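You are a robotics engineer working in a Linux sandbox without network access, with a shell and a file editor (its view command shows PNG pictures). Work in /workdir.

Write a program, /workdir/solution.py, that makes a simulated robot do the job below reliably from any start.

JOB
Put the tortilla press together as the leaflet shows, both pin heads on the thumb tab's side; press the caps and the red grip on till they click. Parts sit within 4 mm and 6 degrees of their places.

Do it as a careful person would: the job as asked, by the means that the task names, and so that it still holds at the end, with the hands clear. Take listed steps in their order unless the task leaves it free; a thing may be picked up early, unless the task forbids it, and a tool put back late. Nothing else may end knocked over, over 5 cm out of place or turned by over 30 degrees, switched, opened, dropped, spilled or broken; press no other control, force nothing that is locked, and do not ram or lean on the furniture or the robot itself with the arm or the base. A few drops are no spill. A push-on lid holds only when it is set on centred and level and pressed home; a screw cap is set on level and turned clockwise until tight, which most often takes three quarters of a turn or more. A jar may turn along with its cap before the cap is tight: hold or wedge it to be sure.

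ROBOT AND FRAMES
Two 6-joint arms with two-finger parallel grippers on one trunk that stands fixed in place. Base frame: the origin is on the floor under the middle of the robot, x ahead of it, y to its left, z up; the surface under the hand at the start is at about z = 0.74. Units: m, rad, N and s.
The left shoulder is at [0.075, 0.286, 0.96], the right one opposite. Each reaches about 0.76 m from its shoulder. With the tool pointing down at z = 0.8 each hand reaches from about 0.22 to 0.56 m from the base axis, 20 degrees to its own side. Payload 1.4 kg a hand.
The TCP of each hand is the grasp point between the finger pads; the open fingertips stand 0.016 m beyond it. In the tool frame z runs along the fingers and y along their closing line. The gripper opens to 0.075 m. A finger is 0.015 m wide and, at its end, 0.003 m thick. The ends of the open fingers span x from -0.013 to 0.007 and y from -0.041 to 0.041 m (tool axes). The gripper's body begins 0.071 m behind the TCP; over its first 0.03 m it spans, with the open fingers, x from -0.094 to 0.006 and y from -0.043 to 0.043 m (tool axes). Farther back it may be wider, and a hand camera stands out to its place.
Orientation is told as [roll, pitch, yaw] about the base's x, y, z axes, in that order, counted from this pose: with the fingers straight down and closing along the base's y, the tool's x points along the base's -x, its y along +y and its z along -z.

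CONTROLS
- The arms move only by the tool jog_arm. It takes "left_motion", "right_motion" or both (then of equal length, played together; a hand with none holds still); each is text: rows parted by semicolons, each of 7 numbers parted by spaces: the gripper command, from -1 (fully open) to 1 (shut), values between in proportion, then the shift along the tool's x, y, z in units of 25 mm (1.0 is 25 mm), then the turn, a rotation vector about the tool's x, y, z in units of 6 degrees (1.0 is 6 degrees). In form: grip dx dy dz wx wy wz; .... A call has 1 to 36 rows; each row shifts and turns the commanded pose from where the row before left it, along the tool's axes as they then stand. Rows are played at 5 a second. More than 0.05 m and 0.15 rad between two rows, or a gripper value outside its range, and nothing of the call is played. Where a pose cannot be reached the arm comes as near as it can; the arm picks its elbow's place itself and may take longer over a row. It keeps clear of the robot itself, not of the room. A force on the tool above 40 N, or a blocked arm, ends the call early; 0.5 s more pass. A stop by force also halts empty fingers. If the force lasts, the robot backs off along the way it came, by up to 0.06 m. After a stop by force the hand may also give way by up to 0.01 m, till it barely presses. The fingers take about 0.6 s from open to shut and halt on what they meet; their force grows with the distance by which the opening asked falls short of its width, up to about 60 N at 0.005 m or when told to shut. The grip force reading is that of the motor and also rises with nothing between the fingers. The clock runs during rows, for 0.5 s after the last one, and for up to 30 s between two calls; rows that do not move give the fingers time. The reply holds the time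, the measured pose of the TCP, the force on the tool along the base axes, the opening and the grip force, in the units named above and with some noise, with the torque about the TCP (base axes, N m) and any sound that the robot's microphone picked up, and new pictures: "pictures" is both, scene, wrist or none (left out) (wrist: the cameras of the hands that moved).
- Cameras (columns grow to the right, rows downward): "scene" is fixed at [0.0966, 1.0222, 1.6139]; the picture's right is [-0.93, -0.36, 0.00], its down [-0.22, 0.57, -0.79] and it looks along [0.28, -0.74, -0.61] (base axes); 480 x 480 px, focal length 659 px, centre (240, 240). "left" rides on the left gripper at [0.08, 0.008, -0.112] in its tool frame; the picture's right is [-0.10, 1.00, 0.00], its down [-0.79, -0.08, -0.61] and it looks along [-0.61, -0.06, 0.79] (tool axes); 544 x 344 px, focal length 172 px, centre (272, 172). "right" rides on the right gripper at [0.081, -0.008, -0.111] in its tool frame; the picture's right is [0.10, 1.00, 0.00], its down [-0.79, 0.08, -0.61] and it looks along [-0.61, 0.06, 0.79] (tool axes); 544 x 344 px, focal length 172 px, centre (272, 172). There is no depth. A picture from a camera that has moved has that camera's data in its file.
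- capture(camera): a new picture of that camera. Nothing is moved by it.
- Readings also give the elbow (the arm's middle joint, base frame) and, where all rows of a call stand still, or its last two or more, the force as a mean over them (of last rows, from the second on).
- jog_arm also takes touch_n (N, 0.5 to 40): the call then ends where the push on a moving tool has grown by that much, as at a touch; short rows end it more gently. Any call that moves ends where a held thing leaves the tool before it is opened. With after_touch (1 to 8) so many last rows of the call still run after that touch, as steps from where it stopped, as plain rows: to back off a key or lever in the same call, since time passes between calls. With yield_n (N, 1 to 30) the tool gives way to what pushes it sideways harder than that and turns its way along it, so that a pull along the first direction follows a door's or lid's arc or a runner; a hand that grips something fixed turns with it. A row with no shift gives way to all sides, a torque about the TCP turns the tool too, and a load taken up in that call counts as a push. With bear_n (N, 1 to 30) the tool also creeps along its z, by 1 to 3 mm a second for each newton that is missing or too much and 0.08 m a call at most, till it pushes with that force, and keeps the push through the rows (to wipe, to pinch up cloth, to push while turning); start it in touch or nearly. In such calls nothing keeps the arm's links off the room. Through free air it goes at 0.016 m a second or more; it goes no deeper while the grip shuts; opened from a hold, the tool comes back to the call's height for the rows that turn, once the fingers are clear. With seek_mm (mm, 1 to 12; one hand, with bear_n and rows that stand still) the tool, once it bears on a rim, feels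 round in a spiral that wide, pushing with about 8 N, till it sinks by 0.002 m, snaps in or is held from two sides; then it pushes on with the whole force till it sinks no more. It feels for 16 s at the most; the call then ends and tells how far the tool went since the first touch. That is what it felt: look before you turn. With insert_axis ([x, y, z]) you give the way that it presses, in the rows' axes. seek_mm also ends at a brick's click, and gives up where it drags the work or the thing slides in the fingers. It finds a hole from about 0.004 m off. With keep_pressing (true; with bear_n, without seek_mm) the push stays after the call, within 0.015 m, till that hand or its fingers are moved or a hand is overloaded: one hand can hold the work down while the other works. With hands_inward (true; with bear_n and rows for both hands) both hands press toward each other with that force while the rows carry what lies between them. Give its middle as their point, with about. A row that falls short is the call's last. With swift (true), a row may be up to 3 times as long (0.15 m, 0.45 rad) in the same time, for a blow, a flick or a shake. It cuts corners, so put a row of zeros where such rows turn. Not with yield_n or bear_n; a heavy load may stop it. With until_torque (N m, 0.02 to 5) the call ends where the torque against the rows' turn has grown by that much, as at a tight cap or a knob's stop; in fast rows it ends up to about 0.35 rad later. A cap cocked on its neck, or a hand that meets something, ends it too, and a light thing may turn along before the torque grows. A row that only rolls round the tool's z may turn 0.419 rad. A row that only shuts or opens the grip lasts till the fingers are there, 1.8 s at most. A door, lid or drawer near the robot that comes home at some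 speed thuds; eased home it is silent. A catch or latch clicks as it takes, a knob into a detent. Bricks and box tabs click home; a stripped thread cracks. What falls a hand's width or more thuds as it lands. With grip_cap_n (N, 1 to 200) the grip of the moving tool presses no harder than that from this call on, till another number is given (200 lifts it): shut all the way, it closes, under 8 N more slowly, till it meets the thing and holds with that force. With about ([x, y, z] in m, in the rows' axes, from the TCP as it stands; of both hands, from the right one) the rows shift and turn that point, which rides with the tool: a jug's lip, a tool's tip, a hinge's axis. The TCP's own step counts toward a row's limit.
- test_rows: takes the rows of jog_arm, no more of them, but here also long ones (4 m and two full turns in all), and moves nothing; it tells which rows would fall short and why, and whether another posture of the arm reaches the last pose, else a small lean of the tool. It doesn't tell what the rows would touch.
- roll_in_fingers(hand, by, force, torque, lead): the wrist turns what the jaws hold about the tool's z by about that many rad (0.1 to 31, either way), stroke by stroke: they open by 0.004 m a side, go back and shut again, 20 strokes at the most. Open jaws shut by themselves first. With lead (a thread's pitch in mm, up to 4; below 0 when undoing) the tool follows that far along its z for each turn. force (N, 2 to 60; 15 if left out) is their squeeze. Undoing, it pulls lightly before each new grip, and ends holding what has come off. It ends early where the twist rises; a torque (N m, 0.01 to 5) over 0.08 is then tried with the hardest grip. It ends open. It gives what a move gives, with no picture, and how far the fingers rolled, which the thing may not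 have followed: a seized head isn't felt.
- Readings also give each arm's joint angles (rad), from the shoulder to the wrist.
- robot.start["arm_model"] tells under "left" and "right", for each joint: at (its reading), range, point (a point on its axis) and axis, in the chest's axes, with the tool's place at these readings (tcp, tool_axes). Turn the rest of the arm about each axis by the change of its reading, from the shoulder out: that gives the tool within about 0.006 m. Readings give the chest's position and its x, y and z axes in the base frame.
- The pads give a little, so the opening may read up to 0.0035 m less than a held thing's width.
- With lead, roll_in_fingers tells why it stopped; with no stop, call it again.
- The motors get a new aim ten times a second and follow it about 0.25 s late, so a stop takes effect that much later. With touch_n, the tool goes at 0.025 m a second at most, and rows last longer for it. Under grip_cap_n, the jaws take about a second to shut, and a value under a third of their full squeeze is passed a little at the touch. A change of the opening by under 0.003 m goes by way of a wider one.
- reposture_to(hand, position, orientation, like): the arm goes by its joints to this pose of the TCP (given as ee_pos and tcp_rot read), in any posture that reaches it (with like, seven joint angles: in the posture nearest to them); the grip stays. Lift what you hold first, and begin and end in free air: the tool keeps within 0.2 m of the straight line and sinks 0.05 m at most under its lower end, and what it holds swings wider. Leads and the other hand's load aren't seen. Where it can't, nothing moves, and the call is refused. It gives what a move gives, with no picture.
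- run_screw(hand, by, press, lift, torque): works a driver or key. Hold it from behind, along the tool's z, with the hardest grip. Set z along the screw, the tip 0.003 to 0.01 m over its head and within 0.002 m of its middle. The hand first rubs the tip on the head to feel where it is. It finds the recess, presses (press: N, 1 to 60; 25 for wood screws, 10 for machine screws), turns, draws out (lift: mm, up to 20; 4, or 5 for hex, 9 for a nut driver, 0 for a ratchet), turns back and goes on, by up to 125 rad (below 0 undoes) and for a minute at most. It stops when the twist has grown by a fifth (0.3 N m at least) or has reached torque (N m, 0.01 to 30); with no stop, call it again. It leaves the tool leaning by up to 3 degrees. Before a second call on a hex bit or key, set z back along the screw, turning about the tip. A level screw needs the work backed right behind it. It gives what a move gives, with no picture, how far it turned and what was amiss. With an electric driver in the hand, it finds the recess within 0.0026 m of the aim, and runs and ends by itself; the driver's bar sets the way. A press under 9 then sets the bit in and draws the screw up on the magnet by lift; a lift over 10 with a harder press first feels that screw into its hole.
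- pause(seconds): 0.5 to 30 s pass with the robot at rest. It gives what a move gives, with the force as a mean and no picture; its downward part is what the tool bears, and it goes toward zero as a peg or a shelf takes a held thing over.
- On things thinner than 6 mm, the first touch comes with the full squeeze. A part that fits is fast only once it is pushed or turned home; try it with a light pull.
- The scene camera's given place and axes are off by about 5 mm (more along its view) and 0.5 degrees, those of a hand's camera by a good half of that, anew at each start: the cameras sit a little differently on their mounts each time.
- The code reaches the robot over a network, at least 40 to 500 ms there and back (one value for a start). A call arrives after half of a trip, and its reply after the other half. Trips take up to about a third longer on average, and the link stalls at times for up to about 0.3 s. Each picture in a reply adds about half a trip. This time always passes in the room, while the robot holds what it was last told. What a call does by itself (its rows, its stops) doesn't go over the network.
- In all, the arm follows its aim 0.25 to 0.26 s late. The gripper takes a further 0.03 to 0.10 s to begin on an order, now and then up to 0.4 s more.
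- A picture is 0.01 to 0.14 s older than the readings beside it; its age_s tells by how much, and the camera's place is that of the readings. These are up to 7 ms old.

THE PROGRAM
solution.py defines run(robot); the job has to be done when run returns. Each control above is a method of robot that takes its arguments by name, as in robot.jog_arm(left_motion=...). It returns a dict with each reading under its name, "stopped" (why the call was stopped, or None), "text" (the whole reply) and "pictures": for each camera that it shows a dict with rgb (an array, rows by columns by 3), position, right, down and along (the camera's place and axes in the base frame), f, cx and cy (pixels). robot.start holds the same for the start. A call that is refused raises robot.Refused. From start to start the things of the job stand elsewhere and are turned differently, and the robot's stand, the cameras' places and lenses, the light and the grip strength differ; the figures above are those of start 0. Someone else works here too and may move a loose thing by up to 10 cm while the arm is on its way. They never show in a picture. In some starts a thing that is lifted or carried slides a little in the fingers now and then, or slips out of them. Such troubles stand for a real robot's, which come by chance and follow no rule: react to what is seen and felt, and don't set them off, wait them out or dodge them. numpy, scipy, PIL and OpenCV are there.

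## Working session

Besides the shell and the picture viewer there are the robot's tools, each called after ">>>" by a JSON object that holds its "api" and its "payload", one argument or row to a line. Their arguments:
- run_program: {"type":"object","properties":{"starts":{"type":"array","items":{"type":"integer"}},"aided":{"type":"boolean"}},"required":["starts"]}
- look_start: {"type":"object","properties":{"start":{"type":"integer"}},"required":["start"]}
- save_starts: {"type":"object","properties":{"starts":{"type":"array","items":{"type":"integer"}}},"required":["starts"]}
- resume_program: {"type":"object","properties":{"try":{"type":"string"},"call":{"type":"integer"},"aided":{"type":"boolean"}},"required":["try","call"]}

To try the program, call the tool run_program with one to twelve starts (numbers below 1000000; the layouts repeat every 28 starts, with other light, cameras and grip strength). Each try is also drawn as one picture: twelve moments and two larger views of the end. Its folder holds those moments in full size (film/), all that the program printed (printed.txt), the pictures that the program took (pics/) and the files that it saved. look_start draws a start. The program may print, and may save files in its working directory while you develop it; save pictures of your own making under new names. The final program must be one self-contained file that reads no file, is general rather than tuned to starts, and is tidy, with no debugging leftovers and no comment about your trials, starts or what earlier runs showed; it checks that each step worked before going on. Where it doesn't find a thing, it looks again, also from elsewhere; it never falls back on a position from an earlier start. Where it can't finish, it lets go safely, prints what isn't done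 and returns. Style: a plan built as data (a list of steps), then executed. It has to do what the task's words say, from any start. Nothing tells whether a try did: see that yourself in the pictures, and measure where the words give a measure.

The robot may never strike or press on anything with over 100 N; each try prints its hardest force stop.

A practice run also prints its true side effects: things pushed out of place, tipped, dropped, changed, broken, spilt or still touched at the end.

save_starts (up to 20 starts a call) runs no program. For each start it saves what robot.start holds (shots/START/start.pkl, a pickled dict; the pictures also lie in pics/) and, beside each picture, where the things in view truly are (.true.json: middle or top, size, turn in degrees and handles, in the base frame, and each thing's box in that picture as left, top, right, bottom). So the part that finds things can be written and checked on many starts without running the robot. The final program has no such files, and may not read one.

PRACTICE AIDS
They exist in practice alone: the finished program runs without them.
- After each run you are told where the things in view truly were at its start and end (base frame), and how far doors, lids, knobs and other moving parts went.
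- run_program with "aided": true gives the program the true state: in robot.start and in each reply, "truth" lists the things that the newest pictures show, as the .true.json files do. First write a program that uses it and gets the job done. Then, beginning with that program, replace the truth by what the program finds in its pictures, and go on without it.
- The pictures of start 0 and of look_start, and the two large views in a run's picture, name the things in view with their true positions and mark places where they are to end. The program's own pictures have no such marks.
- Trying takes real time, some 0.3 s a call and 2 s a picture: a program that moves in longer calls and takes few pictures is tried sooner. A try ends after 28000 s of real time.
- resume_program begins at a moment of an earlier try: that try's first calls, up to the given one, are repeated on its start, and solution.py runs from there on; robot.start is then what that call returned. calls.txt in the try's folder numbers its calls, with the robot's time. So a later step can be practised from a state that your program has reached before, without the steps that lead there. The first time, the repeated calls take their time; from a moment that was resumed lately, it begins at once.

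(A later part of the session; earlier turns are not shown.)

```bash
cd /workdir && cat src/p1_shapes.py && cat dev/hook.py dev/build.py
```

```text
"""Puts the tortilla press together as its leaflet shows.

Every part has an edge model. A Kalman filter fits these models to the pictures and so keeps the
poses of the parts and the true poses of the hands. The job is a list of steps (PLAN); each step
steers by the pictures, checks its result and tries again where it has to.
"""
from collections import Counter, namedtuple
from itertools import product

import cv2
import numpy as np
from scipy.spatial import ConvexHull
from scipy.spatial.transform import Rotation

MM = 0.001
DEG = np.pi / 180
TABLE = 0.74
UP = np.array([0.0, 0.0, 1.0])
HANDS = ("left", "right")
SIDE = {"left": 1, "right": -1}


class Trouble(Exception):
    """A step did not work as it should."""


class NotSeen(Trouble):
    def __init__(self, name):
        super().__init__(f"the {name} does not show where it was")
        self.name = name


class Slipped(Trouble):
    def __init__(self, hand, name):
        super().__init__(f"the {name} has slipped out of the {hand} hand")
        self.hand, self.name = hand, name


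class Askew(Trouble):
    def __init__(self, name):
        super().__init__(f"the {name} has slid in the fingers")


class Stuck(Trouble):
    def __init__(self, name, way):
        super().__init__(f"the {name} sticks {way:.0f} mm before its place")
        self.name, self.way = name, way


class Crowded(Trouble):
    def __init__(self, hand):
        super().__init__(f"the other arm is in the {hand} arm's way")
        self.hand = hand


# ---------------------------------------------------------------- poses

def turn(vector):
    return Rotation.from_rotvec(vector).as_matrix()


def turn_of(R):
    return Rotation.from_matrix(R).as_rotvec()


def pose(p=(0, 0, 0), R=np.eye(3)):
    T = np.eye(4)
    T[:3, :3], T[:3, 3] = R, p
    return T


def shift(x=0.0, y=0.0, z=0.0):
    return pose((x, y, z))


def spin(x=0.0, y=0.0, z=0.0):
    return pose(R=turn([x, y, z]))


def twist(v):
    return pose(v[:3], turn(v[3:]))


def twist_of(T):
    return np.r_[T[:3, 3], turn_of(T[:3, :3])]


def inv(T):
    return pose(-T[:3, :3].T @ T[:3, 3], T[:3, :3].T)


def apply(T, points):
    return np.asarray(points) @ T[:3, :3].T + T[:3, 3]


def adjoint(T):
    A = np.zeros((6, 6))
    A[:3, :3] = A[3:, 3:] = T[:3, :3]
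    A[:3, 3:] = np.cross(T[:3, 3], T[:3, :3].T).T
    return A


def between(A, B, t):
    return A @ twist(t * twist_of(inv(A) @ B))


def heading(T):
    return np.arctan2(T[1, 0], T[0, 0])


def norm(v):
    return np.linalg.norm(v, axis=-1)


FINGERS_DOWN = spin(y=np.pi)


def tool_turn(roll, pitch, yaw):
    return spin(z=yaw) @ spin(y=pitch) @ spin(x=roll) @ FINGERS_DOWN


def mm(x=0.0, y=0.0, z=0.0):
    return shift(x * MM, y * MM, z * MM)


def degrees(x=0.0, y=0.0, z=0.0):
    return spin(x * DEG, y * DEG, z * DEG)


def tool_at(x, y, z, roll=0.0, pitch=0.0, yaw=0.0):
    """A pose of the tool, in mm and degrees."""
    return mm(x, y, z) @ tool_turn(roll * DEG, pitch * DEG, yaw * DEG)


def levelled(T):
    return shift(*T[:3, 3]) @ spin(z=heading(T))


# ---------------------------------------------------------------- shapes (in mm)

def circle(radius, n, centre=(0, 0)):
    a = np.arange(n) * 2 * np.pi / n
    return np.c_[np.cos(a), np.sin(a)] * radius + centre


def oblong(u0, u1, v0, v1, rounding=0):
    """A rectangle whose corners, counted from (u1, v1) anticlockwise, may be rounded."""
    outline = []
    corners = ((u1, v1, 1, 1), (u0, v1, -1, 1), (u0, v0, -1, -1), (u1, v0, 1, -1))
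    for k, ((u, v, su, sv), r) in enumerate(zip(corners, np.broadcast_to(rounding, 4))):
        a = (k + np.linspace(0, 1, 5 if r else 1)) * np.pi / 2
        outline.append(np.c_[u + r * (np.cos(a) - su), v + r * (np.sin(a) - sv)])
    return np.vstack(outline)


def lift_out(axis, outline, level):
    order = {"x": [2, 0, 1], "y": [0, 2, 1], "z": [0, 1, 2]}[axis]
    return np.c_[outline, np.full(len(outline), float(level))][:, order]


def prism(axis, outline, low, high, yaw=0, sharp=(True, True)):
    """A convex outline drawn out along an axis: its edges and its bounding planes.

    An edge is (start, end, normal of one face, normal of the other, whether it shows as a crease).
    """
    outline = np.asarray(outline, float)
    R = turn([0, 0, yaw * DEG])
    run = np.roll(outline, -1, 0) - outline
    N = lift_out(axis, np.c_[run[:, 1], -run[:, 0]] / norm(run)[:, None], 0) @ R.T
    along = lift_out(axis, [[0, 0]], 1)[0] @ R.T
    A, B = (lift_out(axis, outline, level) @ R.T * MM for level in (low, high))
    edges = []
    for i in range(len(outline)):
        edges += [(A[i - 1], A[i], N[i - 1], -along, sharp[0]), (B[i - 1], B[i], N[i - 1], along, sharp[1]),
                  (A[i], B[i], N[i - 1], N[i], N[i - 1] @ N[i] < 0.8)]
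    return edges, [np.r_[np.c_[N, (N * A).sum(1)], [[*along, high * MM], [*-along, -low * MM]]]]


def mouth(radius, centre, y, facing):
    """The rim of a bore along y."""
    P = lift_out("y", circle(radius, 16, centre), y) * MM
    normal = np.array([0.0, facing, 0.0])
    return [(P[i - 1], P[i], normal, normal, True) for i in range(16)], []


def hidden_by(solids, eye, points):
    rays, hidden = points - eye, np.zeros(len(points), bool)
    for s in solids:
        rate = rays @ s[:, :3].T
        t = (s[:, 3] - 0.2 * MM - s[:, :3] @ eye) / np.where(np.abs(rate) < 1e-12, 1e-12, rate)
        hidden |= np.where(rate < 0, t, 0).max(1).clip(0) < np.where(rate >= 0, t, 1).min(1).clip(max=1)
    return hidden


class Shape:
    """Points along the edges of a thing, its solids, the match that proves it, and where its colour must show."""

    def __init__(self, pieces, step, sure, colour=None, probes=()):
        a, b, n1, n2, crease = map(np.array, zip(*[e for edges, _ in pieces for e in edges]))
        self.solids = [s for _, solids in pieces for s in solids]
        length = norm(b - a)
        count = np.maximum(1, np.round(length / (step * MM))).astype(int)
        i = np.repeat(np.arange(len(a)), count)
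        t = np.concatenate([(np.arange(c) + 0.5) / c for c in count])
        self.points, self.spans = a[i] + (b - a)[i] * t[:, None], ((b - a) / count[:, None])[i]
        self.n1, self.n2, self.crease = n1[i], n2[i], crease[i]
        self.sure, self.colour, self.probes = sure, colour, np.array(probes, float) * MM
        self.middle, self.length = self.points.mean(0), np.ptp(self.points, axis=0).max()

    def edges_facing(self, eye):
        view = eye - self.points
        view /= norm(view)[:, None]
        f1, f2 = (view * self.n1).sum(1), (view * self.n2).sum(1)
        return np.flatnonzero(((f1 > 0) != (f2 > 0)) | (self.crease & (f1 > 0.08) & (f2 > 0.08)))


# The base's frame lies on the table under the plate's middle; x runs to the lid's hinge, y to the caps.
EAR_IN, EAR_OUT = 21.2, 30.7
HINGE, PIVOT = (97.6, 30.0), (-97.1, 56.4)


def base_shape():
    pieces = [prism("z", circle(80, 96), 10.6, 19.5), prism("z", oblong(-113.1, 114.5, -EAR_OUT, EAR_OUT), 8.4, 16.3),
              prism("z", oblong(110.8, 114.5, -EAR_IN, EAR_IN), 16.3, 27.3)]
    for low, high in ((-EAR_OUT, -EAR_IN), (EAR_IN, EAR_OUT)):
        for x0, x1, top, hole in ((-113.1, -81.2, 71.2, PIVOT), (82, 114.5, 44.7, HINGE)):
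            pieces += [prism("y", oblong(x0, x1, 16.3, top, [6.6, 6.6, 0, 0]), low, high),
                       mouth(4.5, hole, low, -1), mouth(4.5, hole, high, 1)]
    return Shape(pieces, 2, 0.6)


def lid_shape():
    knuckle = np.r_[oblong(77, 108.8, 0, 21.4, 5.5)[:9], [(72.5, 7), (72.5, 0.6)], oblong(77, 108.8, 0, 21.4, 5.5)[15:]]
    pieces = [prism("z", circle(80, 96), 0.6, 7.3), prism("y", knuckle, -20.3, 20.3),
              prism("y", [(77, 7.3), (77, 15.5), (41.8, 24.7), (-64.2, 24.7), (-74.2, 7.3)], -7.3, 7.3),
              prism("z", oblong(79, 99.8, -11, 11, [6, 0, 0, 6]), 2.5, 7.3, yaw=-125)]
    pieces += [prism("z", oblong(12, 72.5, -1.5, 1.5), 7.3, 8.5, yaw=a, sharp=(False, False))
               for a in (-135, -90, -45, 45, 90, 135)]
    return Shape(pieces + [mouth(4.4, (97.2, 9.9), s * 20.3, s) for s in (-1, 1)], 2, 0.58)


def lever_shape():
    pieces = [prism("y", oblong(-12, 12, -11, 11, 5.5), -20.3, 20.3), prism("x", oblong(-7.5, 7.5, -10.1, 5.2), 12, 140.2),
              prism("x", circle(5.4, 24, (0, -1.2)), 140.2, 194.4)]
    return Shape(pieces + [mouth(4.3, (0, 0), s * 20.3, s) for s in (-1, 1)], 1.5, 0.63)


# The small parts lie along y: a pin from its head, a cap and the grip from their open ends.
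SHAPES = {
    "base": base_shape(), "lid": lid_shape(), "lever": lever_shape(),
    "pin": Shape([prism("y", circle(8.9, 24), 0, 12), prism("y", circle(3.9, 16), 12, 85.6, sharp=(True, False))],
                 1, 0.5, "brass", [(x, y, 0) for x in (-6, 6) for y in (3, 9)] + [(0, y, 0) for y in range(17, 85, 11)]),
    "cap": Shape([prism("y", circle(8.8, 24), 0, 15, sharp=(False, False))],
                 1, 0.76, "black", [(x, y, 0) for x in (-4, 4) for y in (4, 12)]),
    "grip": Shape([prism("y", circle(10.8, 24), 0, 67, sharp=(True, False)), mouth(6.3, (0, 0), 0, -1)],
                  1, 0.65, "red", [(x, y, 0) for x in (-5, 5) for y in (6, 25, 45, 62)]),
}

# A finger in the tool's frame, as (x, distance from its inner face, z).
FINGER_BACK = [(5, 3.9, 14), (5, 4.7, 10), (5, 6.6, 0), (5, 8.6, -10), (5, 12.7, -20), (5, 17, -30), (5, 21, -40), (5, 24.5, -50)]
FINGER_FRONT = [(-3, 0, 14), (-8.5, 0, 8), (-14, 0, 2), (-18.5, 0, -4.6), (-27, 0, -17.6), (-35, 0, -29.7)]


def finger_points(points, side, gap):
    return np.array(points, float) * [MM, side * MM, MM] + [0, side * gap / 2, 0]


def hand_solids(gap):
    """Convex solids that cover the gripper, with a little to spare."""
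    tip = [(7, -3.5, 17), (-5, -3.5, 16), (7, 5, 17), (-5, 5, 16)]
    knee = [(8, -3.5, -10), (-24, -3.5, -10), (8, 10, -10), (-24, 4, -10)]
    root = [(8, -3.5, -72), (-62, -3.5, -72), (8, 33, -72), (8, 28, -52), (-62, 8, -72)]
    hulls = [finger_points(part, side, gap) for side in (-1, 1) for part in (tip + knee, knee + root)]
    for x0, x1, y, z0, z1 in ((-94, 8, 44, -105, -64), (-76, -12, 32, -200, -105)):
        hulls.append(np.array([(x, s * y, z) for x in (x0, x1) for s in (-1, 1) for z in (z0, z1)]) * MM)
    return [ConvexHull(points).equations * [1, 1, 1, -1] for points in hulls]


import pickle,os,json,sys,time,traceback
np.set_printoptions(linewidth=220,suppress=True,precision=1)
exec(open('/workdir/dev/dbg.py').read())
LOG=open('dev.txt','w',buffering=1)
def say(*a): print(*a,file=LOG)
def show(T): return '%s %s'%(T[:3,3]*1000,np.degrees(Rotation.from_matrix(T[:3,:3]).as_euler('xyz')))
ATTEMPTS=5;T_END=time.time()+3300
CUR=[None];QUIET=[0];START=[None];JOB=[None];SAVE_OV=True
class Counted:
    def __init__(s,robot,n=0): s.r=robot;s.start=robot.start;s.Refused=robot.Refused;s.n=n;s.truth=None
    def __getattr__(s,k):
        def f(**kw):
            if time.time()>T_END: raise SystemExit('time')
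            s.n+=1;o=getattr(s.r,k)(**kw);s.last=o
            if k=='capture': s.truth=o.get('truth')
            extra=[l for l in o['text'].split('\n') if l and not l.startswith(('time_s','left_','right_','chest','left joints','right joints'))]
            if k!='capture' and (extra or not QUIET[0]):
                hs=[h for h in HANDS if h+'_motion' in kw or kw.get('hand')==h]
                say(s.n,k[:4],*['%s p%s gap %.1f F%s'%(h[0],np.array(o[h+'_ee_pos'])*1000,o[h+'_finger_gap']*1000,o[h+'_ft_force']) for h in hs],*extra)
            if k=='capture' and 'heard' in o['text']: say(s.n,'capture',o['text'])
            return o
        return f
def logged(self,pictures,r,T0,tag):
    C=[twist_of(inv(T)@self.pose(p.camera)) for T,p in zip(T0,pictures)]
    def rel(n):
        f=self.frames[n]
        if n in PLACES and self.knows('base') and norm(self.pose(n,'base')[:3,3]-PLACES[n][:3,3])<0.1:
            A=inv(PLACES[n])@self.pose(n,'base')
            if n in KNUCKLES: A=inv(KNUCKLES[n].hole)@A@KNUCKLES[n].hole
            else: p=pose(WAYS[THINGS[n]].point);A=inv(p)@A@p
            return '~'+show(A)+(' H'+show(self.pose(n,f.parent)) if f.parent in HANDS else '')
        return ('H' if f.parent in HANDS else '')+show(self.pose(n,f.parent))
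    say('  ',CUR[0].n,tag,*['%s%.1f/%.1f'%(p.camera[0],norm(c[:3])*1000,norm(c[3:])/DEG) for p,c in zip(pictures,C)],' | '.join('%s %s %s'%(n,'/'.join(('%.2f'%self.usual.get((p.camera,n),0) if (p,n) in KEYS else '-') for p in pictures) if tag=='look' else q,rel(n)) for n,q in r.items()),'x%d'%NFIT[0])
    if CUR[0].truth and self.knows('base'):
        TN={'base':'press base','pin':'brass pin','cap':'pin cap','grip':'lever grip'};C={'base':(0.7,0,35.6),'pin':(0,43.3,0),'cap':(0,7.5,0),'grip':(0,34.5,0)};out=[]
        for n in dict.fromkeys(['base',*r]):
            k=THINGS[n]
            if k in TN and self.knows(n):
                e=apply(self.pose(n),np.array(C[k])*MM);c=[t for t in CUR[0].truth if t['name']==TN[k]]
                if c: t=min(c,key=lambda t:norm(e-t['centre']));out.append('%s %s%s'%(n,(e-t['centre'])*1000,' yaw %.1f'%(np.degrees(heading(self.pose(n)))-90-t['yaw']) if k=='base' else ''))
        say('       E',*out)
    rec('look',CUR[0].n,[p.camera for p in pictures],{n:self.pose(n) for n in [*HANDS,*self.things] if n in HANDS or self.knows(n)})
    for picture in pictures*SAVE_OV: os.makedirs('ov',exist_ok=True);cv2.imwrite('ov/%04d_%s.jpg'%(CUR[0].n,picture.camera),overlay(self,picture)[:,:,::-1],[1,85])
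_observe=World.observe
NFIT=[0];_fit=World.fit
KEYS=set()
def fit(self,*a): NFIT[0]+=1;r=_fit(self,*a);KEYS.update(r);return r
World.fit=fit
RECF=open('rec.pkl','wb')
def rec(*a): pickle.dump(a,RECF);RECF.flush()
_play=Rig.play
def play(self,hand,aims):
    a=self.arms[hand];q0,a0=a.q.copy(),a.aim.copy()
    try: return _play(self,hand,aims)
    finally: rec('play',CUR[0].n,hand,a0,q0,np.array(aims),a.q.copy(),a.reading,a.gap)
Rig.play=play
TIME=[0.]
def observe(self,pictures,wanted):
    NFIT[0]=0;KEYS.clear();t=time.process_time();T0=[self.pose(p.camera) for p in pictures];r=_observe(self,pictures,wanted);TIME[0]+=time.process_time()-t;logged(self,pictures,{n:0 for n in wanted},T0,'look');return r
World.observe=observe
_find=World.find
def find(self,picture,name,*a,**k):
    T0=[self.pose(picture.camera)];r=_find(self,picture,name,*a,**k);logged(self,[picture],{name:r},T0,'find');return r
World.find=find
_trim=Rig.trim
def trim(self,hand,goal,tolerance,point=(0,0,0),**k):
    QUIET[0]=1;n=CUR[0].n;m=self.miss(hand,goal,point)
    try: _trim(self,hand,goal,tolerance,point,**k)
    finally: QUIET[0]=0
    say('   trim %d calls %.1f -> %.1f'%(CUR[0].n-n,m,self.miss(hand,goal,point)),CUR[0].last.get(hand+'_ft_force'))
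Rig.trim=trim
def traced(cls,name):
    f=getattr(cls,name)
    def g(self,*a,**k):
        say('>',name,*[x for x in a if isinstance(x,(str,int,float))]);r=f(self,*a,**k)
        if r is not None and name in('steer','feed'): say("<",name,round(float(r),1))
        return r
    setattr(cls,name,g)
for n in 'enter_fork line_up grasp release withdraw enter feed drag press_on push_pin hand_over recover steer put_back search'.split(): traced(Job,n)
def save(g,tag):
    w=g.world
    d=dict(n=g.robot.n,frames={k:{a:b for a,b in f.__dict__.items() if a not in('shape','slot')} for k,f in w.frames.items()},x=w.x,P=w.P,mount=w.mount,seen=w.last_seen,usual=w.usual,arms={h:a.__dict__ for h,a in g.arms.items()},
           job={k:v if k!='held' else {h:tuple(x) for h,x in v.items()} for k,v in g.__dict__.items() if k not in('robot','world','arms')},start=START[0])
    pickle.dump(d,open('state_%s.pkl'%tag,'wb'));say('== saved',tag,'call',g.robot.n)
def begin(robot,resume=None):
    if not resume:
        START[0]=robot.start;CUR[0]=Counted(robot);return Job(CUR[0])
    d=pickle.load(open(resume,'rb'));c=CUR[0]=Counted(robot,d['n']);now=robot.start;c.start=START[0]=d['start'];g=Job(c);w=g.world
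    d['arms']={h:{**a,'motors':a.get('motors',a['q'])} for h,a in d['arms'].items()}
    for k,v in d['frames'].items(): w.frames[k].__dict__.update(v)
    w.x,w.P,w.mount=d['x'],d['P'],d['mount'];g.__dict__.update(d['job']);g.held={h:Hold(*x) for h,x in g.held.items()}
    for h in HANDS: g.arms[h].__dict__.update(d['arms'][h])
    w.last_seen=d['seen'];w.usual=d['usual']
    if 'left_ee_pos' in now: g.take(now)
    else:
        for h in HANDS: g.moved(h)
    return g
_print=print
def print(*a,**k):
    _print(*a,**k)
    if not k: _print('!!',CUR[0].n,*a,file=LOG)
_Job,_run=Job,run
def wrapped(k,step):
    def action(job,*a):
        say('=====',k,step.title);n=job.robot.n;step.action(job,*a)
        job.done.add(step.name);job.play('left',[job.arms['left'].aim]);save(job,k+1);_print('%d:%d/%.0fs'%(k,job.robot.n-n,time.time()-T0),end=' ')
    return step._replace(action=action)
PLAN=[wrapped(k,s) for k,s in enumerate(PLAN)][:LAST]
def run(robot):
    global Job,T0
    T0=time.time();job=begin(robot,RESUME);Job=lambda r:job
    if os.path.exists('/workdir/dev/fault.py') and FAULT: exec(open('/workdir/dev/fault.py').read(),globals())
    try: _run(robot)
    except SystemExit: _print('dev time limit')
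    except Exception: say(traceback.format_exc());raise
"""build.py [final] | [last [resume.pkl|- [fault]]]"""
import sys,glob
a=sys.argv[1:];s=''.join(open(p).read() for p in sorted(glob.glob('/workdir/src/p[1-5]_*.py')))
if a!=['final']:
    s+='\nLAST,RESUME,FAULT=%s,%r,%r\n'%(a[0] if a else 99,a[1] if a[1:] and a[1]!='-' else None,a[2] if a[2:] else None)+open('/workdir/dev/hook.py').read()
open('/workdir/solution.py','w').write(s)
```

```bash
cd /workdir && OMP_NUM_THREADS=1 python3 dev/mock.py 3 2>&1 | tail -5 && python3 dev/build.py 5 && sed -n 210,226p src/p4_job.py
```

```text
The press is put together.
585 calls 5 s
        in_hand = twist(twist_of(inv(before) @ target(0)()) * [1, 0, 1, 0, 1, 0]) @ inv(hold)
        at_pads = adjoint(inv(in_hand) @ mm(z=10))
        at_pads[4] *= THINGS[name] not in WAYS
        world.put(name, world.pose(hand) @ in_hand, at_pads @ IN_FINGERS, hand)
        world.loosen(name, at_pads @ ACROSS_FINGERS)
        self.held[hand] = Hold(name, self.arms[hand].gap, in_hand)
        self.relax(hand)

    def bear(self, hand, weight):
        """Lets a relaxed hand take up so much (N) of the weight of what it holds."""
        arm = self.arms[hand]
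        arm.weight, arm.weight_point = weight, apply(inv(self.world.pose(hand)), self.world.middle(self.held[hand].name))
        self.lean(hand, weight * UP, arm.weight_point)

    def pick(self, name, grasp):
        """Takes a part up, unless it is in that hand already."""
        hand, world = grasp.hand, self.world
```

>>> {"api": "run_program", "payload": {
  "starts": [600018,2013,500016,1012,7001,8002],
  "aided": true
}}

```text
start 600018: the program ran to its end; ended at 530 s after 346 calls; force stops 0; side effects: none; picture: runs/040_start600018/film.png
truly, at the start (base frame, m): press base middle [0.504, 0.044, 0.775], turned -89.0 degrees; press lid middle [0.519, 0.339, 0.769], turned -82.0 degrees; press lever middle [0.527, 0.217, 0.767], turned -82.0 degrees; brass pin middle [0.45, -0.209, 0.757], turned -180.0 degrees; brass pin middle [0.505, -0.209, 0.757], turned -180.0 degrees; lever grip middle [0.612, -0.205, 0.759], turned -180.0 degrees; pin cap middle [0.559, -0.162, 0.757], turned 180.0 degrees; pin cap middle [0.559, -0.222, 0.757], turned 180.0 degrees; lid board middle [0.515, 0.301, 0.748], turned -82.0 degrees; pin board middle [0.525, -0.205, 0.746], turned -90.0 degrees
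truly, at the end (base frame, m): press base middle [0.361, 0.011, 0.775], turned -88.0 degrees; press lid middle [0.376, 0.007, 0.773], turned -87.0 degrees; press lever middle [0.527, 0.217, 0.767], turned -82.0 degrees; brass pin middle [0.458, 0.014, 0.77], turned 2.0 degrees; brass pin middle [0.505, -0.209, 0.757], turned 180.0 degrees; lever grip middle [0.612, -0.205, 0.759], turned -180.0 degrees; pin cap middle [0.456, 0.055, 0.77], turned 2.0 degrees; pin cap middle [0.561, -0.222, 0.757], turned 0.0 degrees; pin board middle [0.525, -0.205, 0.746], turned -90.0 degrees; lid board middle [0.515, 0.301, 0.748], turned -82.0 degrees; tortilla press leaflet middle [0.766, -0.052, 0.873], turned -90.0 degrees
0:7/18s 1:22/54s 2:71/162s 3:115/334s 4:131/579s The press is put together.

start 2013: the program ran to its end; ended at 509 s after 392 calls; force stops 0; side effects: none; picture: runs/040_start2013/film.png
truly, at the start (base frame, m): press base middle [0.515, -0.002, 0.775], turned -88.0 degrees; press lid middle [0.54, 0.324, 0.769], turned -89.0 degrees; press lever middle [0.531, 0.202, 0.767], turned -89.0 degrees; brass pin middle [0.45, -0.209, 0.757], turned -180.0 degrees; brass pin middle [0.505, -0.209, 0.757], turned -180.0 degrees; lever grip middle [0.612, -0.205, 0.759], turned -180.0 degrees; pin cap middle [0.559, -0.162, 0.757], turned 180.0 degrees; pin cap middle [0.559, -0.222, 0.757], turned 180.0 degrees; pin board middle [0.525, -0.205, 0.746], turned -90.0 degrees; lid board middle [0.531, 0.287, 0.748], turned -89.0 degrees
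truly, at the end (base frame, m): press base middle [0.341, 0.021, 0.775], turned -91.0 degrees; press lid middle [0.355, 0.02, 0.773], turned -93.0 degrees; press lever middle [0.531, 0.202, 0.767], turned -89.0 degrees; brass pin middle [0.438, 0.019, 0.77], turned 178.0 degrees; brass pin middle [0.506, -0.21, 0.757], turned -2.0 degrees; lever grip middle [0.613, -0.208, 0.759], turned 180.0 degrees; pin cap middle [0.439, 0.06, 0.77], turned -2.0 degrees; pin cap middle [0.56, -0.224, 0.757], turned 1.0 degrees; pin board middle [0.525, -0.206, 0.746], turned -91.0 degrees; lid board middle [0.531, 0.287, 0.748], turned -89.0 degrees; tortilla press leaflet middle [0.805, -0.043, 0.873], turned -90.0 degrees
0:7/24s draw the base within reach: the right hand does not reach there
1:26/69s 2:81/184s 3:129/352s press the far cap on: the base does not show where it was
1:1/413s 4:113/603s The press is put together.

start 500016: the program ran to its end; ended at 901 s after 656 calls; force stops 0; side effects: none; picture: runs/040_start500016/film.png
truly, at the start (base frame, m): press base middle [0.527, 0.021, 0.775], turned -99.0 degrees; press lid middle [0.553, 0.342, 0.769], turned -95.0 degrees; press lever middle [0.533, 0.221, 0.767], turned -95.0 degrees; brass pin middle [0.45, -0.209, 0.757], turned -180.0 degrees; brass pin middle [0.505, -0.209, 0.757], turned -180.0 degrees; lever grip middle [0.612, -0.205, 0.759], turned -180.0 degrees; pin cap middle [0.559, -0.162, 0.757], turned 180.0 degrees; pin cap middle [0.559, -0.222, 0.757], turned 180.0 degrees; lid board middle [0.54, 0.306, 0.748], turned -95.0 degrees; pin board middle [0.525, -0.205, 0.746], turned -90.0 degrees
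truly, at the end (base frame, m): press base middle [0.369, 0.01, 0.775], turned -86.0 degrees; press lid middle [0.384, 0.007, 0.773], turned -86.0 degrees; press lever middle [0.533, 0.221, 0.767], turned -95.0 degrees; brass pin middle [0.466, 0.016, 0.77], turned 4.0 degrees; brass pin middle [0.505, -0.209, 0.757], turned 180.0 degrees; lever grip middle [0.613, -0.205, 0.759], turned 180.0 degrees; pin cap middle [0.561, -0.162, 0.757], turned 178.0 degrees; pin cap middle [0.463, 0.057, 0.77], turned -176.0 degrees; pin board middle [0.526, -0.205, 0.746], turned -90.0 degrees; lid board middle [0.541, 0.306, 0.748], turned -95.0 degrees; tortilla press leaflet middle [0.79, 0.037, 0.873], turned -92.0 degrees
0:7/23s 1:24/56s 2:63/156s push the far pin through from the thumb tab's side: the fingers do not get round the far pin
3:105/325s press the far cap on: the far cap does not click
press the far cap on: the far cap does not click
press the far cap on: the far cap does not click
4:91/1126s The press is put together.

start 1012: the program ran to its end; ended at 550 s after 394 calls; force stops 0; side effects: none; picture: runs/040_start1012/film.png
truly, at the start (base frame, m): press base middle [0.538, 0.056, 0.775], turned -78.0 degrees; press lid middle [0.549, 0.381, 0.769], turned -96.0 degrees; press lever middle [0.525, 0.261, 0.767], turned -96.0 degrees; brass pin middle [0.436, -0.165, 0.757], turned -178.0 degrees; brass pin middle [0.491, -0.163, 0.757], turned -178.0 degrees; lever grip middle [0.598, -0.155, 0.759], turned -178.0 degrees; pin cap middle [0.544, -0.114, 0.757], turned -178.0 degrees; pin cap middle [0.546, -0.174, 0.757], turned -178.0 degrees; lid board middle [0.535, 0.345, 0.748], turned -96.0 degrees; pin board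 middle [0.511, -0.158, 0.746], turned -88.0 degrees
truly, at the end (base frame, m): press base middle [0.376, 0.023, 0.775], turned -91.0 degrees; press lid middle [0.391, 0.02, 0.773], turned -91.0 degrees; press lever middle [0.525, 0.261, 0.767], turned -96.0 degrees; brass pin middle [0.473, 0.021, 0.77], turned 179.0 degrees; brass pin middle [0.491, -0.163, 0.757], turned -178.0 degrees; lever grip middle [0.598, -0.156, 0.759], turned -178.0 degrees; pin cap middle [0.546, -0.114, 0.757], turned 2.0 degrees; pin cap middle [0.473, 0.062, 0.77], turned -1.0 degrees; pin board middle [0.511, -0.158, 0.746], turned -88.0 degrees; lid board middle [0.535, 0.345, 0.748], turned -96.0 degrees; tortilla press leaflet middle [0.805, 0.045, 0.873], turned -92.0 degrees
0:7/23s 1:28/61s 2:77/172s 3:166/407s 4:116/622s The press is put together.

start 7001: the program ran to its end; ended at 416 s after 314 calls; force stops 0; side effects: none; picture: runs/040_start7001/film.png
truly, at the start (base frame, m): press base middle [0.503, 0.013, 0.775], turned -85.0 degrees; press lid middle [0.539, 0.321, 0.769], turned -87.0 degrees; press lever middle [0.536, 0.198, 0.767], turned -87.0 degrees; brass pin middle [0.45, -0.209, 0.757], turned -180.0 degrees; brass pin middle [0.505, -0.209, 0.757], turned -180.0 degrees; lever grip middle [0.612, -0.205, 0.759], turned -180.0 degrees; pin cap middle [0.559, -0.162, 0.757], turned 180.0 degrees; pin cap middle [0.559, -0.222, 0.757], turned 180.0 degrees; lid board middle [0.532, 0.283, 0.748], turned -87.0 degrees; pin board middle [0.525, -0.205, 0.746], turned -90.0 degrees
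truly, at the end (base frame, m): press base middle [0.343, -0.004, 0.775], turned -90.0 degrees; press lid middle [0.357, -0.008, 0.773], turned -89.0 degrees; press lever middle [0.536, 0.198, 0.767], turned -87.0 degrees; brass pin middle [0.439, -0.004, 0.77], turned 0.0 degrees; brass pin middle [0.505, -0.209, 0.757], turned 172.0 degrees; lever grip middle [0.612, -0.205, 0.759], turned -180.0 degrees; pin cap middle [0.439, 0.037, 0.77], turned -180.0 degrees; pin cap middle [0.559, -0.222, 0.757], turned 180.0 degrees; pin board middle [0.525, -0.205, 0.746], turned -90.0 degrees; lid board middle [0.532, 0.283, 0.748], turned -87.0 degrees; tortilla press leaflet middle [0.781, 0.108, 0.873], turned -89.0 degrees
0:7/20s 1:22/52s 2:69/150s 3:110/292s 4:106/467s The press is put together.

start 8002: the program ran to its end; ended at 533 s after 360 calls; force stops 0; side effects: none; picture: runs/040_start8002/film.png
truly, at the start (base frame, m): press base middle [0.537, -0.044, 0.775], turned -90.0 degrees; press lid middle [0.548, 0.23, 0.769], turned -91.0 degrees; press lever middle [0.536, 0.108, 0.767], turned -91.0 degrees; brass pin middle [0.45, -0.309, 0.757], turned -180.0 degrees; brass pin middle [0.505, -0.309, 0.757], turned -180.0 degrees; lever grip middle [0.612, -0.305, 0.759], turned -180.0 degrees; pin cap middle [0.559, -0.262, 0.757], turned 180.0 degrees; pin cap middle [0.559, -0.322, 0.757], turned 180.0 degrees; pin board middle [0.525, -0.305, 0.746], turned -90.0 degrees; lid board middle [0.538, 0.193, 0.748], turned -91.0 degrees
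truly, at the end (base frame, m): press base middle [0.349, -0.003, 0.775], turned -87.0 degrees; press lid middle [0.363, -0.005, 0.773], turned -86.0 degrees; press lever middle [0.536, 0.108, 0.767], turned -91.0 degrees; brass pin middle [0.445, 0.002, 0.77], turned -177.0 degrees; lever grip middle [0.615, -0.303, 0.759], turned 180.0 degrees; pin cap middle [0.443, 0.043, 0.77], turned -177.0 degrees; lid board middle [0.538, 0.193, 0.748], turned -91.0 degrees; pin board middle [0.527, -0.302, 0.746], turned -90.0 degrees; tortilla press leaflet middle [0.787, -0.029, 0.873], turned -94.0 degrees
0:7/23s 1:26/63s 2:67/170s 3:124/343s press the far cap on: the far cap does not show where it was
press the far cap on: the far cap does not show where it was
4:111/586s The press is put together.
```

```bash
cd /workdir && cat dev/press.py && python3 dev/press.py 040 | cut -c1-230 | head -120; grep -n '!!' runs/040*/dev.txt | cut -c1-200
```

```text
import sys,glob,re
for d in sorted(sum([glob.glob('/workdir/runs/%s_*'%r) for r in sys.argv[1:]],[])):
    try: L=open(d+'/dev.txt').read().split('\n')
    except: continue
    for i,l in enumerate(L):
        if l.startswith('> press_on') and 'cap' in l:
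            j=i+1
            while j<len(L) and not L[j].startswith(('> release','!!','=====')): j+=1
            seg=L[i:j]
            looks=[k for k,s in enumerate(seg) if ' look ' in s and '~' in s]
            # last look before the first right-hand jog
            r=[k for k,s in enumerate(seg) if re.match(r'\d+ jog_ r',s)]
            if not r: print(d[14:],l[11:],'no press',L[j][:60]);continue
            k0=max(k for k in looks if k<r[0])
            off=re.search(r'~\[([^]]*)\]',seg[k0]).group(1).split()
            def pos(s): return [float(v) for v in re.search(r'p\[([^]]*)\]',s).group(1).split()]
            def F(s): return [float(v) for v in re.search(r'F\[([^]]*)\]',s).group(1).split(',')]
            l0=[s for s in seg[:k0] if re.match(r'\d+ jog_ l',s)][-1]
            r0=[s for s in L[:i] if re.match(r'\d+ jog_ r',s)][-1]
            out=[];snap=''
            pl=pos(l0);pr=pos(r0)
            for s in seg[k0:]:
                m=re.match(r'\d+ jog_ ([lr])',s)
                if m:
                    p=pos(s);b=pl if m.group(1)=='l' else pr
                    out.append('%s%.1f(%.0f)'%(m.group(1),abs(p[1]-b[1]),abs(F(s)[1])))
                    if 'heard' in s: out.append('SNAP');break
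                elif 'heard' in s: out.append('SNAP');break
                if len(out)>=22: break
            print(d[14:],l[11:],' '.join(off),'|',' '.join(out))
040_start1012 far cap -0.5 2.4 -0.2 | r1.1(3) l1.8(3) r1.7(5) l3.0(3) r2.4(8) SNAP
040_start2013 far cap 0.1 1.5 -0.5 | r0.6(5) l2.4(3) r1.5(6) l3.4(3) r2.3(7) l3.8(7) SNAP
040_start500016 far cap -0.7 2.9 -1.8 | r1.1(6) l1.6(6) r1.6(7) l2.8(6) r1.9(8) l4.0(5) r2.8(8) l4.9(7) r3.3(10) l5.6(8) r3.9(9) l6.2(11) r4.7(12) l6.7(12) r5.2(13) l7.5(12) r5.7(15) l7.7(13) r5.9(14) l7.9(13) l5.8(8) r4.4(11)
040_start500016 far cap 0.2 2.9 -2.1 | r1.1(4) l0.9(1) r1.5(6) l2.5(3) r1.7(6) l3.8(3) r2.4(6) l4.8(4) r2.8(9) l5.7(6) r3.5(10) l6.5(8) r3.8(10) l7.0(9) r4.2(12) l7.6(10) r4.7(15) l7.7(9) r5.0(14) l7.7(10) l5.7(7) r3.8(10)
040_start500016 far cap -0.2 1.9 -2. | r0.7(5) l1.6(4) r1.3(6) l3.1(3) r2.0(5) l3.8(4) r2.9(9) l4.5(7) r3.8(9) l4.9(8) r4.4(9) l5.5(9) r5.0(12) l5.9(11) r5.5(13) l6.1(12) r6.4(14) l6.1(12) l4.0(7) r5.1(11) l2.1(3) r3.6(6)
040_start500016 far cap 0. 1.5 -1. | r0.7(4) l3.9(1) r1.4(6) l4.4(2) r2.4(7) SNAP
040_start600018 far cap -0.5 2.2 0. | r0.5(5) l2.8(3) r1.1(7) l3.9(5) r1.9(7) SNAP
040_start7001 far cap -0.6 2.1 -0.7 | r0.6(4) l2.1(2) r1.3(6) l3.4(5) SNAP
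040_start8002 far cap -0.4 4.1 0.2 | r0.7(3) l2.3(3) r1.1(4) l4.2(3) r2.1(5) l3.6(5) SNAP
runs/040_start1012/dev.txt:507:!! 394 The press is put together.
runs/040_start2013/dev.txt:35:!! 13 draw the base within reach: the right hand does not reach there
runs/040_start2013/dev.txt:348:!! 273 press the far cap on: the base does not show where it was
runs/040_start2013/dev.txt:514:!! 392 The press is put together.
runs/040_start500016/dev.txt:160:!! 111 push the far pin through from the thumb tab's side: the fingers do not get round the far pin
runs/040_start500016/dev.txt:477:!! 352 press the far cap on: the far cap does not click
runs/040_start500016/dev.txt:594:!! 446 press the far cap on: the far cap does not click
runs/040_start500016/dev.txt:711:!! 540 press the far cap on: the far cap does not click
runs/040_start500016/dev.txt:865:!! 656 The press is put together.
runs/040_start600018/dev.txt:451:!! 346 The press is put together.
runs/040_start7001/dev.txt:434:!! 314 The press is put together.
runs/040_start8002/dev.txt:304:!! 234 press the far cap on: the far cap does not show where it was
runs/040_start8002/dev.txt:333:!! 247 press the far cap on: the far cap does not show where it was
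runs/040_start8002/dev.txt:509:!! 360 The press is put together.
```

```bash
cd /workdir && sed -n 355,480p runs/040_start500016/dev.txt | cut -c1-260
```

```text
> steer left 1.7
259 jog_ l p[383.3  58.2 792.7] gap 35.9 F[0.8, 0.8, 3.7]
   260 look l0.5/0.1 far cap 0.94 ~[-79.1   7.3   5.9] [-0.   0.  -0.7] | base 0.71 [368.5   4.2 740.4] [0.1 0.  2.2] x1
       E base [-0.8 -2.8  1. ] yaw 1.2 far cap [-0.7 -3.4 -0.6]
< steer 1.6
261 jog_ l p[379.7  58.  792.1] gap 16.4 F[-0.1, 2.0, 5.3]
262 jog_ l p[380.   58.1 792.9] gap 16.4 F[0.0, 0.4, 2.1]
263 jog_ l p[377.6  60.9 849.7] gap 16.4 F[-0.6, 1.3, -2.2]
   264 look l0.0/0.0 far cap 0.96 H[-11.   -0.   20.2] [-148.7   -0.    90. ] x1
       E base [-0.8 -2.8  1. ] yaw 1.2 far cap [-1.3 -6.2 -0. ]
265 jog_ l p[465.3  93.3 807.7] gap 16.4 F[-0.2, -1.5, 2.1]
   266 look l1.4/0.3 far cap 0.96 ~[ 1.2 36.9 23.7] [-0.1 -0.1  0.4] H[-10.9  -0.   19.8] [-149.2   -0.    90. ] | base 0.72 [368.5   4.2 740.4] [0.1 0.  2.3] x1
       E base [-0.8 -2.8  1. ] yaw 1.3 far cap [-0.8 -4.6 -0.9]
267 jog_ r p[ 304.6 -426.2  932.1] gap 4.6 F[-1.2, 0.8, 0.0]
268 jog_ r p[468.1 -75.5 806.1] gap 4.6 F[1.4, 0.6, 1.6]
   269 look r0.6/1.1 far pin 0.82 ~[0.1 0.4 0.4] [ 0.1 -0.   0.1] | base 0.77 [368.8   4.1 740.4] [ 0.1 -0.   2.3] x2
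       E base [-0.5 -2.9  1. ] yaw 1.3 far pin [-0.6  1.   0.7]
270 jog_ r p[469.9 -61.1 778.9] gap 4.6 F[-1.5, -1.2, 2.1]
   271 look r1.2/0.1 base 0.83 [368.8   4.  740.4] [0.1 0.  2.3] x1
       E base [-0.5 -3.   1. ] yaw 1.3
> push_pin far pin
> steer right 1.6
272 jog_ r p[468.3 -53.2 781. ] gap 4.6 F[1.2, 0.6, -0.5]
   274 look l1.0/0.3 r0.6/0.3 base 0.71/0.85 [368.8   4.2 740.4] [0.1 0.  2.1] x1
       E base [-0.5 -2.8  1. ] yaw 1.1
< steer 1.3
> feed right -0.5
275 jog_ r p[467.9 -49.5 780.4] gap 4.6 F[-4.2, -1.6, 0.8]
276 jog_ r p[468.2 -49.5 779.1] gap 4.6 F[-5.8, -2.2, 0.8]
   278 look l0.2/0.1 r0.3/0.1 base 0.71/0.86 [368.8   4.  740.4] [0.1 0.  2. ] x1
       E base [-0.5 -3.   1. ] yaw 1.0
279 jog_ r p[468.2 -47.8 780.6] gap 4.6 F[-0.9, -2.6, -2.1]
   281 look l0.2/0.1 r0.3/0.1 base 0.73/0.84 [368.8   4.  740.4] [0.1 0.  2.1] x1
       E base [-0.5 -3.1  1. ] yaw 1.1
282 jog_ r p[468.1 -47.2 780.9] gap 4.6 F[-1.8, -4.2, -0.5]
> press_on far cap
   283 look l0.1/0.0 far cap 0.97 ~[ 0.2 39.7 22.8] [-0.2 -0.2  0.8] H[-10.9  -0.   19.6] [-149.6   -0.    90. ] | base 0.73 [368.8   3.9 740.4] [0.1 0.  2.1] x1
       E base [-0.5 -3.1  1. ] yaw 1.1 far cap [-0.5 -4.5  0.2]
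> steer left 1.8
284 jog_ l p[466.2  73.7 784.7] gap 16.4 F[-4.7, 2.3, 2.1]
   285 look l1.1/0.2 far cap 0.91 ~[ 1.6 21.1  1.2] [-0.5 -0.2 -0. ] H[-10.8  -0.   19.3] [-150.1   -0.    90. ] | base 0.75 [368.7   3.9 740.4] [0.1 0.  2. ] x1
       E base [-0.6 -3.1  1. ] yaw 1.0 far cap [-1.3 -5.   0.6]
   trim 3 calls 2.4 -> 1.7 [-2.3, 2.1, -1.7]
   289 look l0.2/0.1 far cap 0.94 ~[ 0.6 20.7 -2.2] [-0.   0.1  0.1] H[-10.7  -0.   19.1] [-150.5   -0.    90. ] | base 0.76 [368.7   3.9 740.4] [0.1 0.  2. ] x1
       E base [-0.5 -3.1  1. ] yaw 0.0 far cap [-1.4 -4.4  0.3]
   trim 3 calls 2.3 -> 1.5 [-2.7, 0.5, 0.4]
   293 look l0.3/0.0 far cap 0.95 ~[ 0.3 20.5 -1.9] [ 0.1 -0.1 -0. ] H[-10.7  -0.   18.9] [-150.8   -0.    90. ] | base 0.75 [368.8   3.9 740.4] [0.1 0.  2. ] x1
       E base [-0.5 -3.1  1. ] yaw 0.0 far cap [-0.6 -4.6  0.6]
< steer 2.0
> enter left 9
294 jog_ l p[463.7  72.4 782.8] gap 16.4 F[1.7, -0.2, -2.5]
295 jog_ l p[467.2  70.8 784.5] gap 16.4 F[-5.5, 2.9, 0.7]
   296 look l0.4/0.1 far cap 0.89 ~[ 2.6 18.7  0.9] [-0.3 -0.2  0. ] H[-10.6  -0.   18.7] [-151.1   -0.    90. ] | base 0.75 [368.7   3.9 740.4] [0.1 0.  2. ] x1
       E base [-0.5 -3.1  1. ] yaw 0.0 far cap [-1.2 -4.4  0.3]
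297 jog_ l p[464.7  69.3 783.6] gap 16.4 F[1.9, -0.1, -0.2]
298 jog_ l p[464.4  69.  783.2] gap 16.4 F[-4.5, 2.7, 2.2]
   299 look l0.4/0.1 far cap 0.96 ~[ 0.3 18.  -0.3] [ 0.2 -0.1  0.2] H[-10.5  -0.   18.6] [-151.3   -0.    90. ] | base 0.74 [368.7   3.9 740.4] [0.1 0.  2. ] x1
       E base [-0.6 -3.1  1. ] yaw 0.0 far cap [-0.6 -4.2  0.2]
300 jog_ l p[463.2  66.8 782.8] gap 16.4 F[-5.4, 3.0, 0.4]
301 jog_ l p[466.5  67.1 781.3] gap 16.4 F[-5.0, 2.4, 1.4]
   302 look l0.3/0.0 far cap 0.97 ~[ 2.  15.5 -2.2] [0.3 0.1 0.1] H[-10.5  -0.   18.5] [-151.4   -0.    90. ] | base 0.75 [368.7   3.9 740.4] [0.1 0.  2. ] x1
       E base [-0.6 -3.1  1. ] yaw 0.0 far cap [-0.8 -4.5  0.3]
303 jog_ l p[463.7  64.7 781.6] gap 16.4 F[6.1, -1.3, -1.3]
304 jog_ l p[464.4  65.8 780.9] gap 16.4 F[-2.9, 2.0, 0.6]
   305 look l0.7/0.1 far cap 0.96 ~[-0.5 14.7 -3.2] [0.3 0.3 0.1] H[-10.4  -0.   18.4] [-151.5   -0.    90. ] | base 0.75 [368.8   3.9 740.4] [0.1 0.  2.1] x1
       E base [-0.5 -3.1  1. ] yaw 0.1 far cap [-1.2 -4.5  0.2]
306 jog_ l p[466.4  62.  786.1] gap 16.4 F[3.8, -1.0, -1.1]
307 jog_ l p[466.1  62.  785. ] gap 16.4 F[-5.0, 2.5, 1.7]
   308 look l0.6/0.1 far cap 0.97 ~[ 1.7 10.9  1.2] [ 0.2 -0.5 -0. ] H[-10.4  -0.   18.3] [-151.6   -0.    90. ] | base 0.71 [368.8   3.9 740.4] [0.1 0.  2.1] x1
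       E base [-0.5 -3.1  1. ] yaw 0.1 far cap [-0.9 -4.1  0.7]
309 jog_ l p[465.7  61.1 785.7] gap 16.4 F[-4.4, 3.0, 1.0]
310 jog_ l p[466.6  60.3 783.3] gap 16.4 F[-5.8, 4.3, 1.0]
   311 look l0.5/0.0 far cap 0.88 ~[ 2.4  9.6 -0.4] [ 0.2 -0.  -0. ] H[-10.4  -0.   18.2] [-151.8   -0.    90. ] | base 0.73 [368.7   3.9 740.4] [0.1 0.  2.1] x1
       E base [-0.6 -3.1  1. ] yaw 0.1 far cap [-1.1 -4.4  0.1]
312 jog_ l p[464.2  58.4 782.2] gap 16.4 F[4.9, -1.2, -1.7]
313 jog_ l p[463.5  58.1 780.8] gap 16.4 F[-4.4, 4.1, 0.5]
   314 look l0.5/0.1 far cap 0.98 ~[-1.3  7.1 -3.3] [ 0.   0.3 -0.2] H[-10.3  -0.   18.1] [-151.8   -0.    90. ] | base 0.75 [368.8   3.9 740.4] [0.1 0.  2.1] x1
       E base [-0.5 -3.1  1. ] yaw 0.1 far cap [-0.6 -5.   0.2]
315 jog_ l p[464.2  56.2 782.9] gap 16.4 F[-0.4, 1.3, -3.5]
316 jog_ l p[463.5  55.3 782.2] gap 16.4 F[-5.1, 4.3, 0.1]
   317 look l0.5/0.1 far cap 0.95 ~[-0.8  4.6 -1.9] [-0.1  0.1 -0.3] H[-10.3  -0.   18. ] [-152.   -0.   90.] | base 0.71 [368.7   3.9 740.4] [0.1 0.  2.1] x1
       E base [-0.6 -3.1  1. ] yaw 0.1 far cap [-1.1 -4.6  0.5]
> feed left 2.5
318 jog_ l p[463.9  55.4 782.4] gap 16.4 F[-1.2, 0.8, -0.7]
319 jog_ l p[463.4  54.  782.2] gap 16.4 F[-4.3, 3.2, 0.7]
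   320 look l0.2/0.0 far cap 0.97 ~[-1.   3.5 -2.2] [0.1 0.2 0. ] H[-10.2  -0.   17.9] [-152.1   -0.    90. ] | base 0.72 [368.7   3.9 740.4] [0.1 0.  2.1] x1
       E base [-0.6 -3.1  1. ] yaw 0.1 far cap [-1.3 -4.6  0.2]
321 jog_ l p[463.9  54.  783.5] gap 16.4 F[-2.0, 1.7, -2.8]
322 jog_ l p[463.7  53.3 782.4] gap 16.4 F[-4.3, 3.6, -0.2]
   323 look l0.3/0.1 far cap 0.97 ~[-0.8  2.9 -1.8] [ 0.2 -0.  -0. ] H[-10.2  -0.   17.8] [-152.2   -0.    90. ] | base 0.72 [368.7   3.9 740.4] [0.1 0.  2.1] x1
       E base [-0.6 -3.1  1. ] yaw 0.1 far cap [-1.1 -4.3  0.6]
   324 look l0.1/0.0 far cap 0.98 ~[-0.7  2.9 -1.8] [ 0.1 -0.  -0.1] H[-10.1  -0.   17.8] [-152.3   -0.    90. ] | base 0.73 [368.7   3.9 740.4] [0.1 0.  2.1] x1
       E base [-0.6 -3.1  1. ] yaw 0.1 far cap [-1.  -4.2  0.7]
325 jog_ r p[471.4 -46.1 783.5] gap 4.6 F[-1.6, -5.6, -1.6]
326 jog_ l p[463.8  51.7 782.5] gap 16.4 F[-5.8, 5.9, 0.2]
327 jog_ r p[471.1 -45.6 783.7] gap 4.6 F[0.2, -7.2, 0.0]
328 jog_ l p[463.9  50.5 782.8] gap 16.4 F[-6.3, 5.7, 0.1]
329 jog_ r p[470.8 -45.3 784.1] gap 4.6 F[0.3, -8.0, -0.3]
330 jog_ l p[464.   49.3 783.3] gap 16.4 F[-2.2, 5.0, 0.5]
331 jog_ r p[470.7 -44.4 784.4] gap 4.6 F[1.2, -8.2, -0.4]
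332 jog_ l p[463.9  48.4 783.1] gap 16.4 F[-4.6, 6.9, 0.2]
333 jog_ r p[470.5 -43.9 784.4] gap 4.6 F[1.3, -10.0, -0.6]
334 jog_ l p[464.   47.7 783.5] gap 16.4 F[-4.9, 7.9, 0.0]
335 jog_ r p[470.  -43.3 784.7] gap 4.6 F[3.8, -9.0, -1.0]
336 jog_ l p[463.5  47.1 783.5] gap 16.4 F[-5.9, 11.2, -1.2]
337 jog_ r p[469.6 -42.5 785. ] gap 4.6 F[-1.2, -12.4, -0.8]
338 jog_ l p[463.6  46.6 783.6] gap 16.4 F[-3.4, 11.6, 0.2]
339 jog_ r p[468.9 -42.  784.9] gap 4.6 F[-1.9, -13.2, -1.3]
340 jog_ l p[463.5  45.8 783.9] gap 16.4 F[-1.9, 11.8, -0.5]
341 jog_ r p[468.6 -41.5 785.2] gap 4.6 F[0.8, -15.0, -1.1]
342 jog_ l p[463.3  45.6 783.9] gap 16.4 F[-4.9, 13.3, -1.4]
343 jog_ r p[468.5 -41.3 785.5] gap 4.6 F[0.7, -14.0, -0.3]
344 jog_ l p[463.3  45.4 784.1] gap 16.4 F[-2.2, 13.2, -1.0]
345 jog_ l p[463.6  47.5 783.5] gap 16.4 F[-1.1, 8.3, -0.1]
346 jog_ r p[468.8 -42.8 784.9] gap 4.6 F[3.2, -10.8, 0.2]
347 jog_ l p[464.   49.6 783. ] gap 16.4 F[0.0, 3.4, -0.8]
348 jog_ r p[469.2 -44.8 784.1] gap 4.6 F[3.6, -4.0, -0.4]
349 jog_ l p[465.1  54.1 782.4] gap 16.4 F[-0.3, 0.3, 1.5]
350 jog_ r p[467.9 -47.9 781.8] gap 4.6 F[4.4, 1.1, -0.6]
351 jog_ l p[465.7  57.2 782.3] gap 16.4 F[5.3, -4.8, -1.1]
   352 look l0.4/0.2 far cap 0.97 ~[-0.6  1.8 -2.3] [-0.5 -0.  -1.6] H[-10.1  -0.   17.7] [-152.3   -0.    90. ] | base 0.71 [369.5   6.2 740.4] [0.1 0.  2.8] x1
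       E base [ 0.2 -0.8  1. ] yaw 0.8 far cap [-0.5 -1.8  0.1]
!! 352 press the far cap on: the far cap does not click
> recover
353 jog_ r p[467.6 -48.  781.7] gap 4.6 F[4.1, 0.7, -0.9]
354 jog_ l p[461.5  65.6 778. ] gap 16.4 F[4.6, -2.2, -1.3]
```

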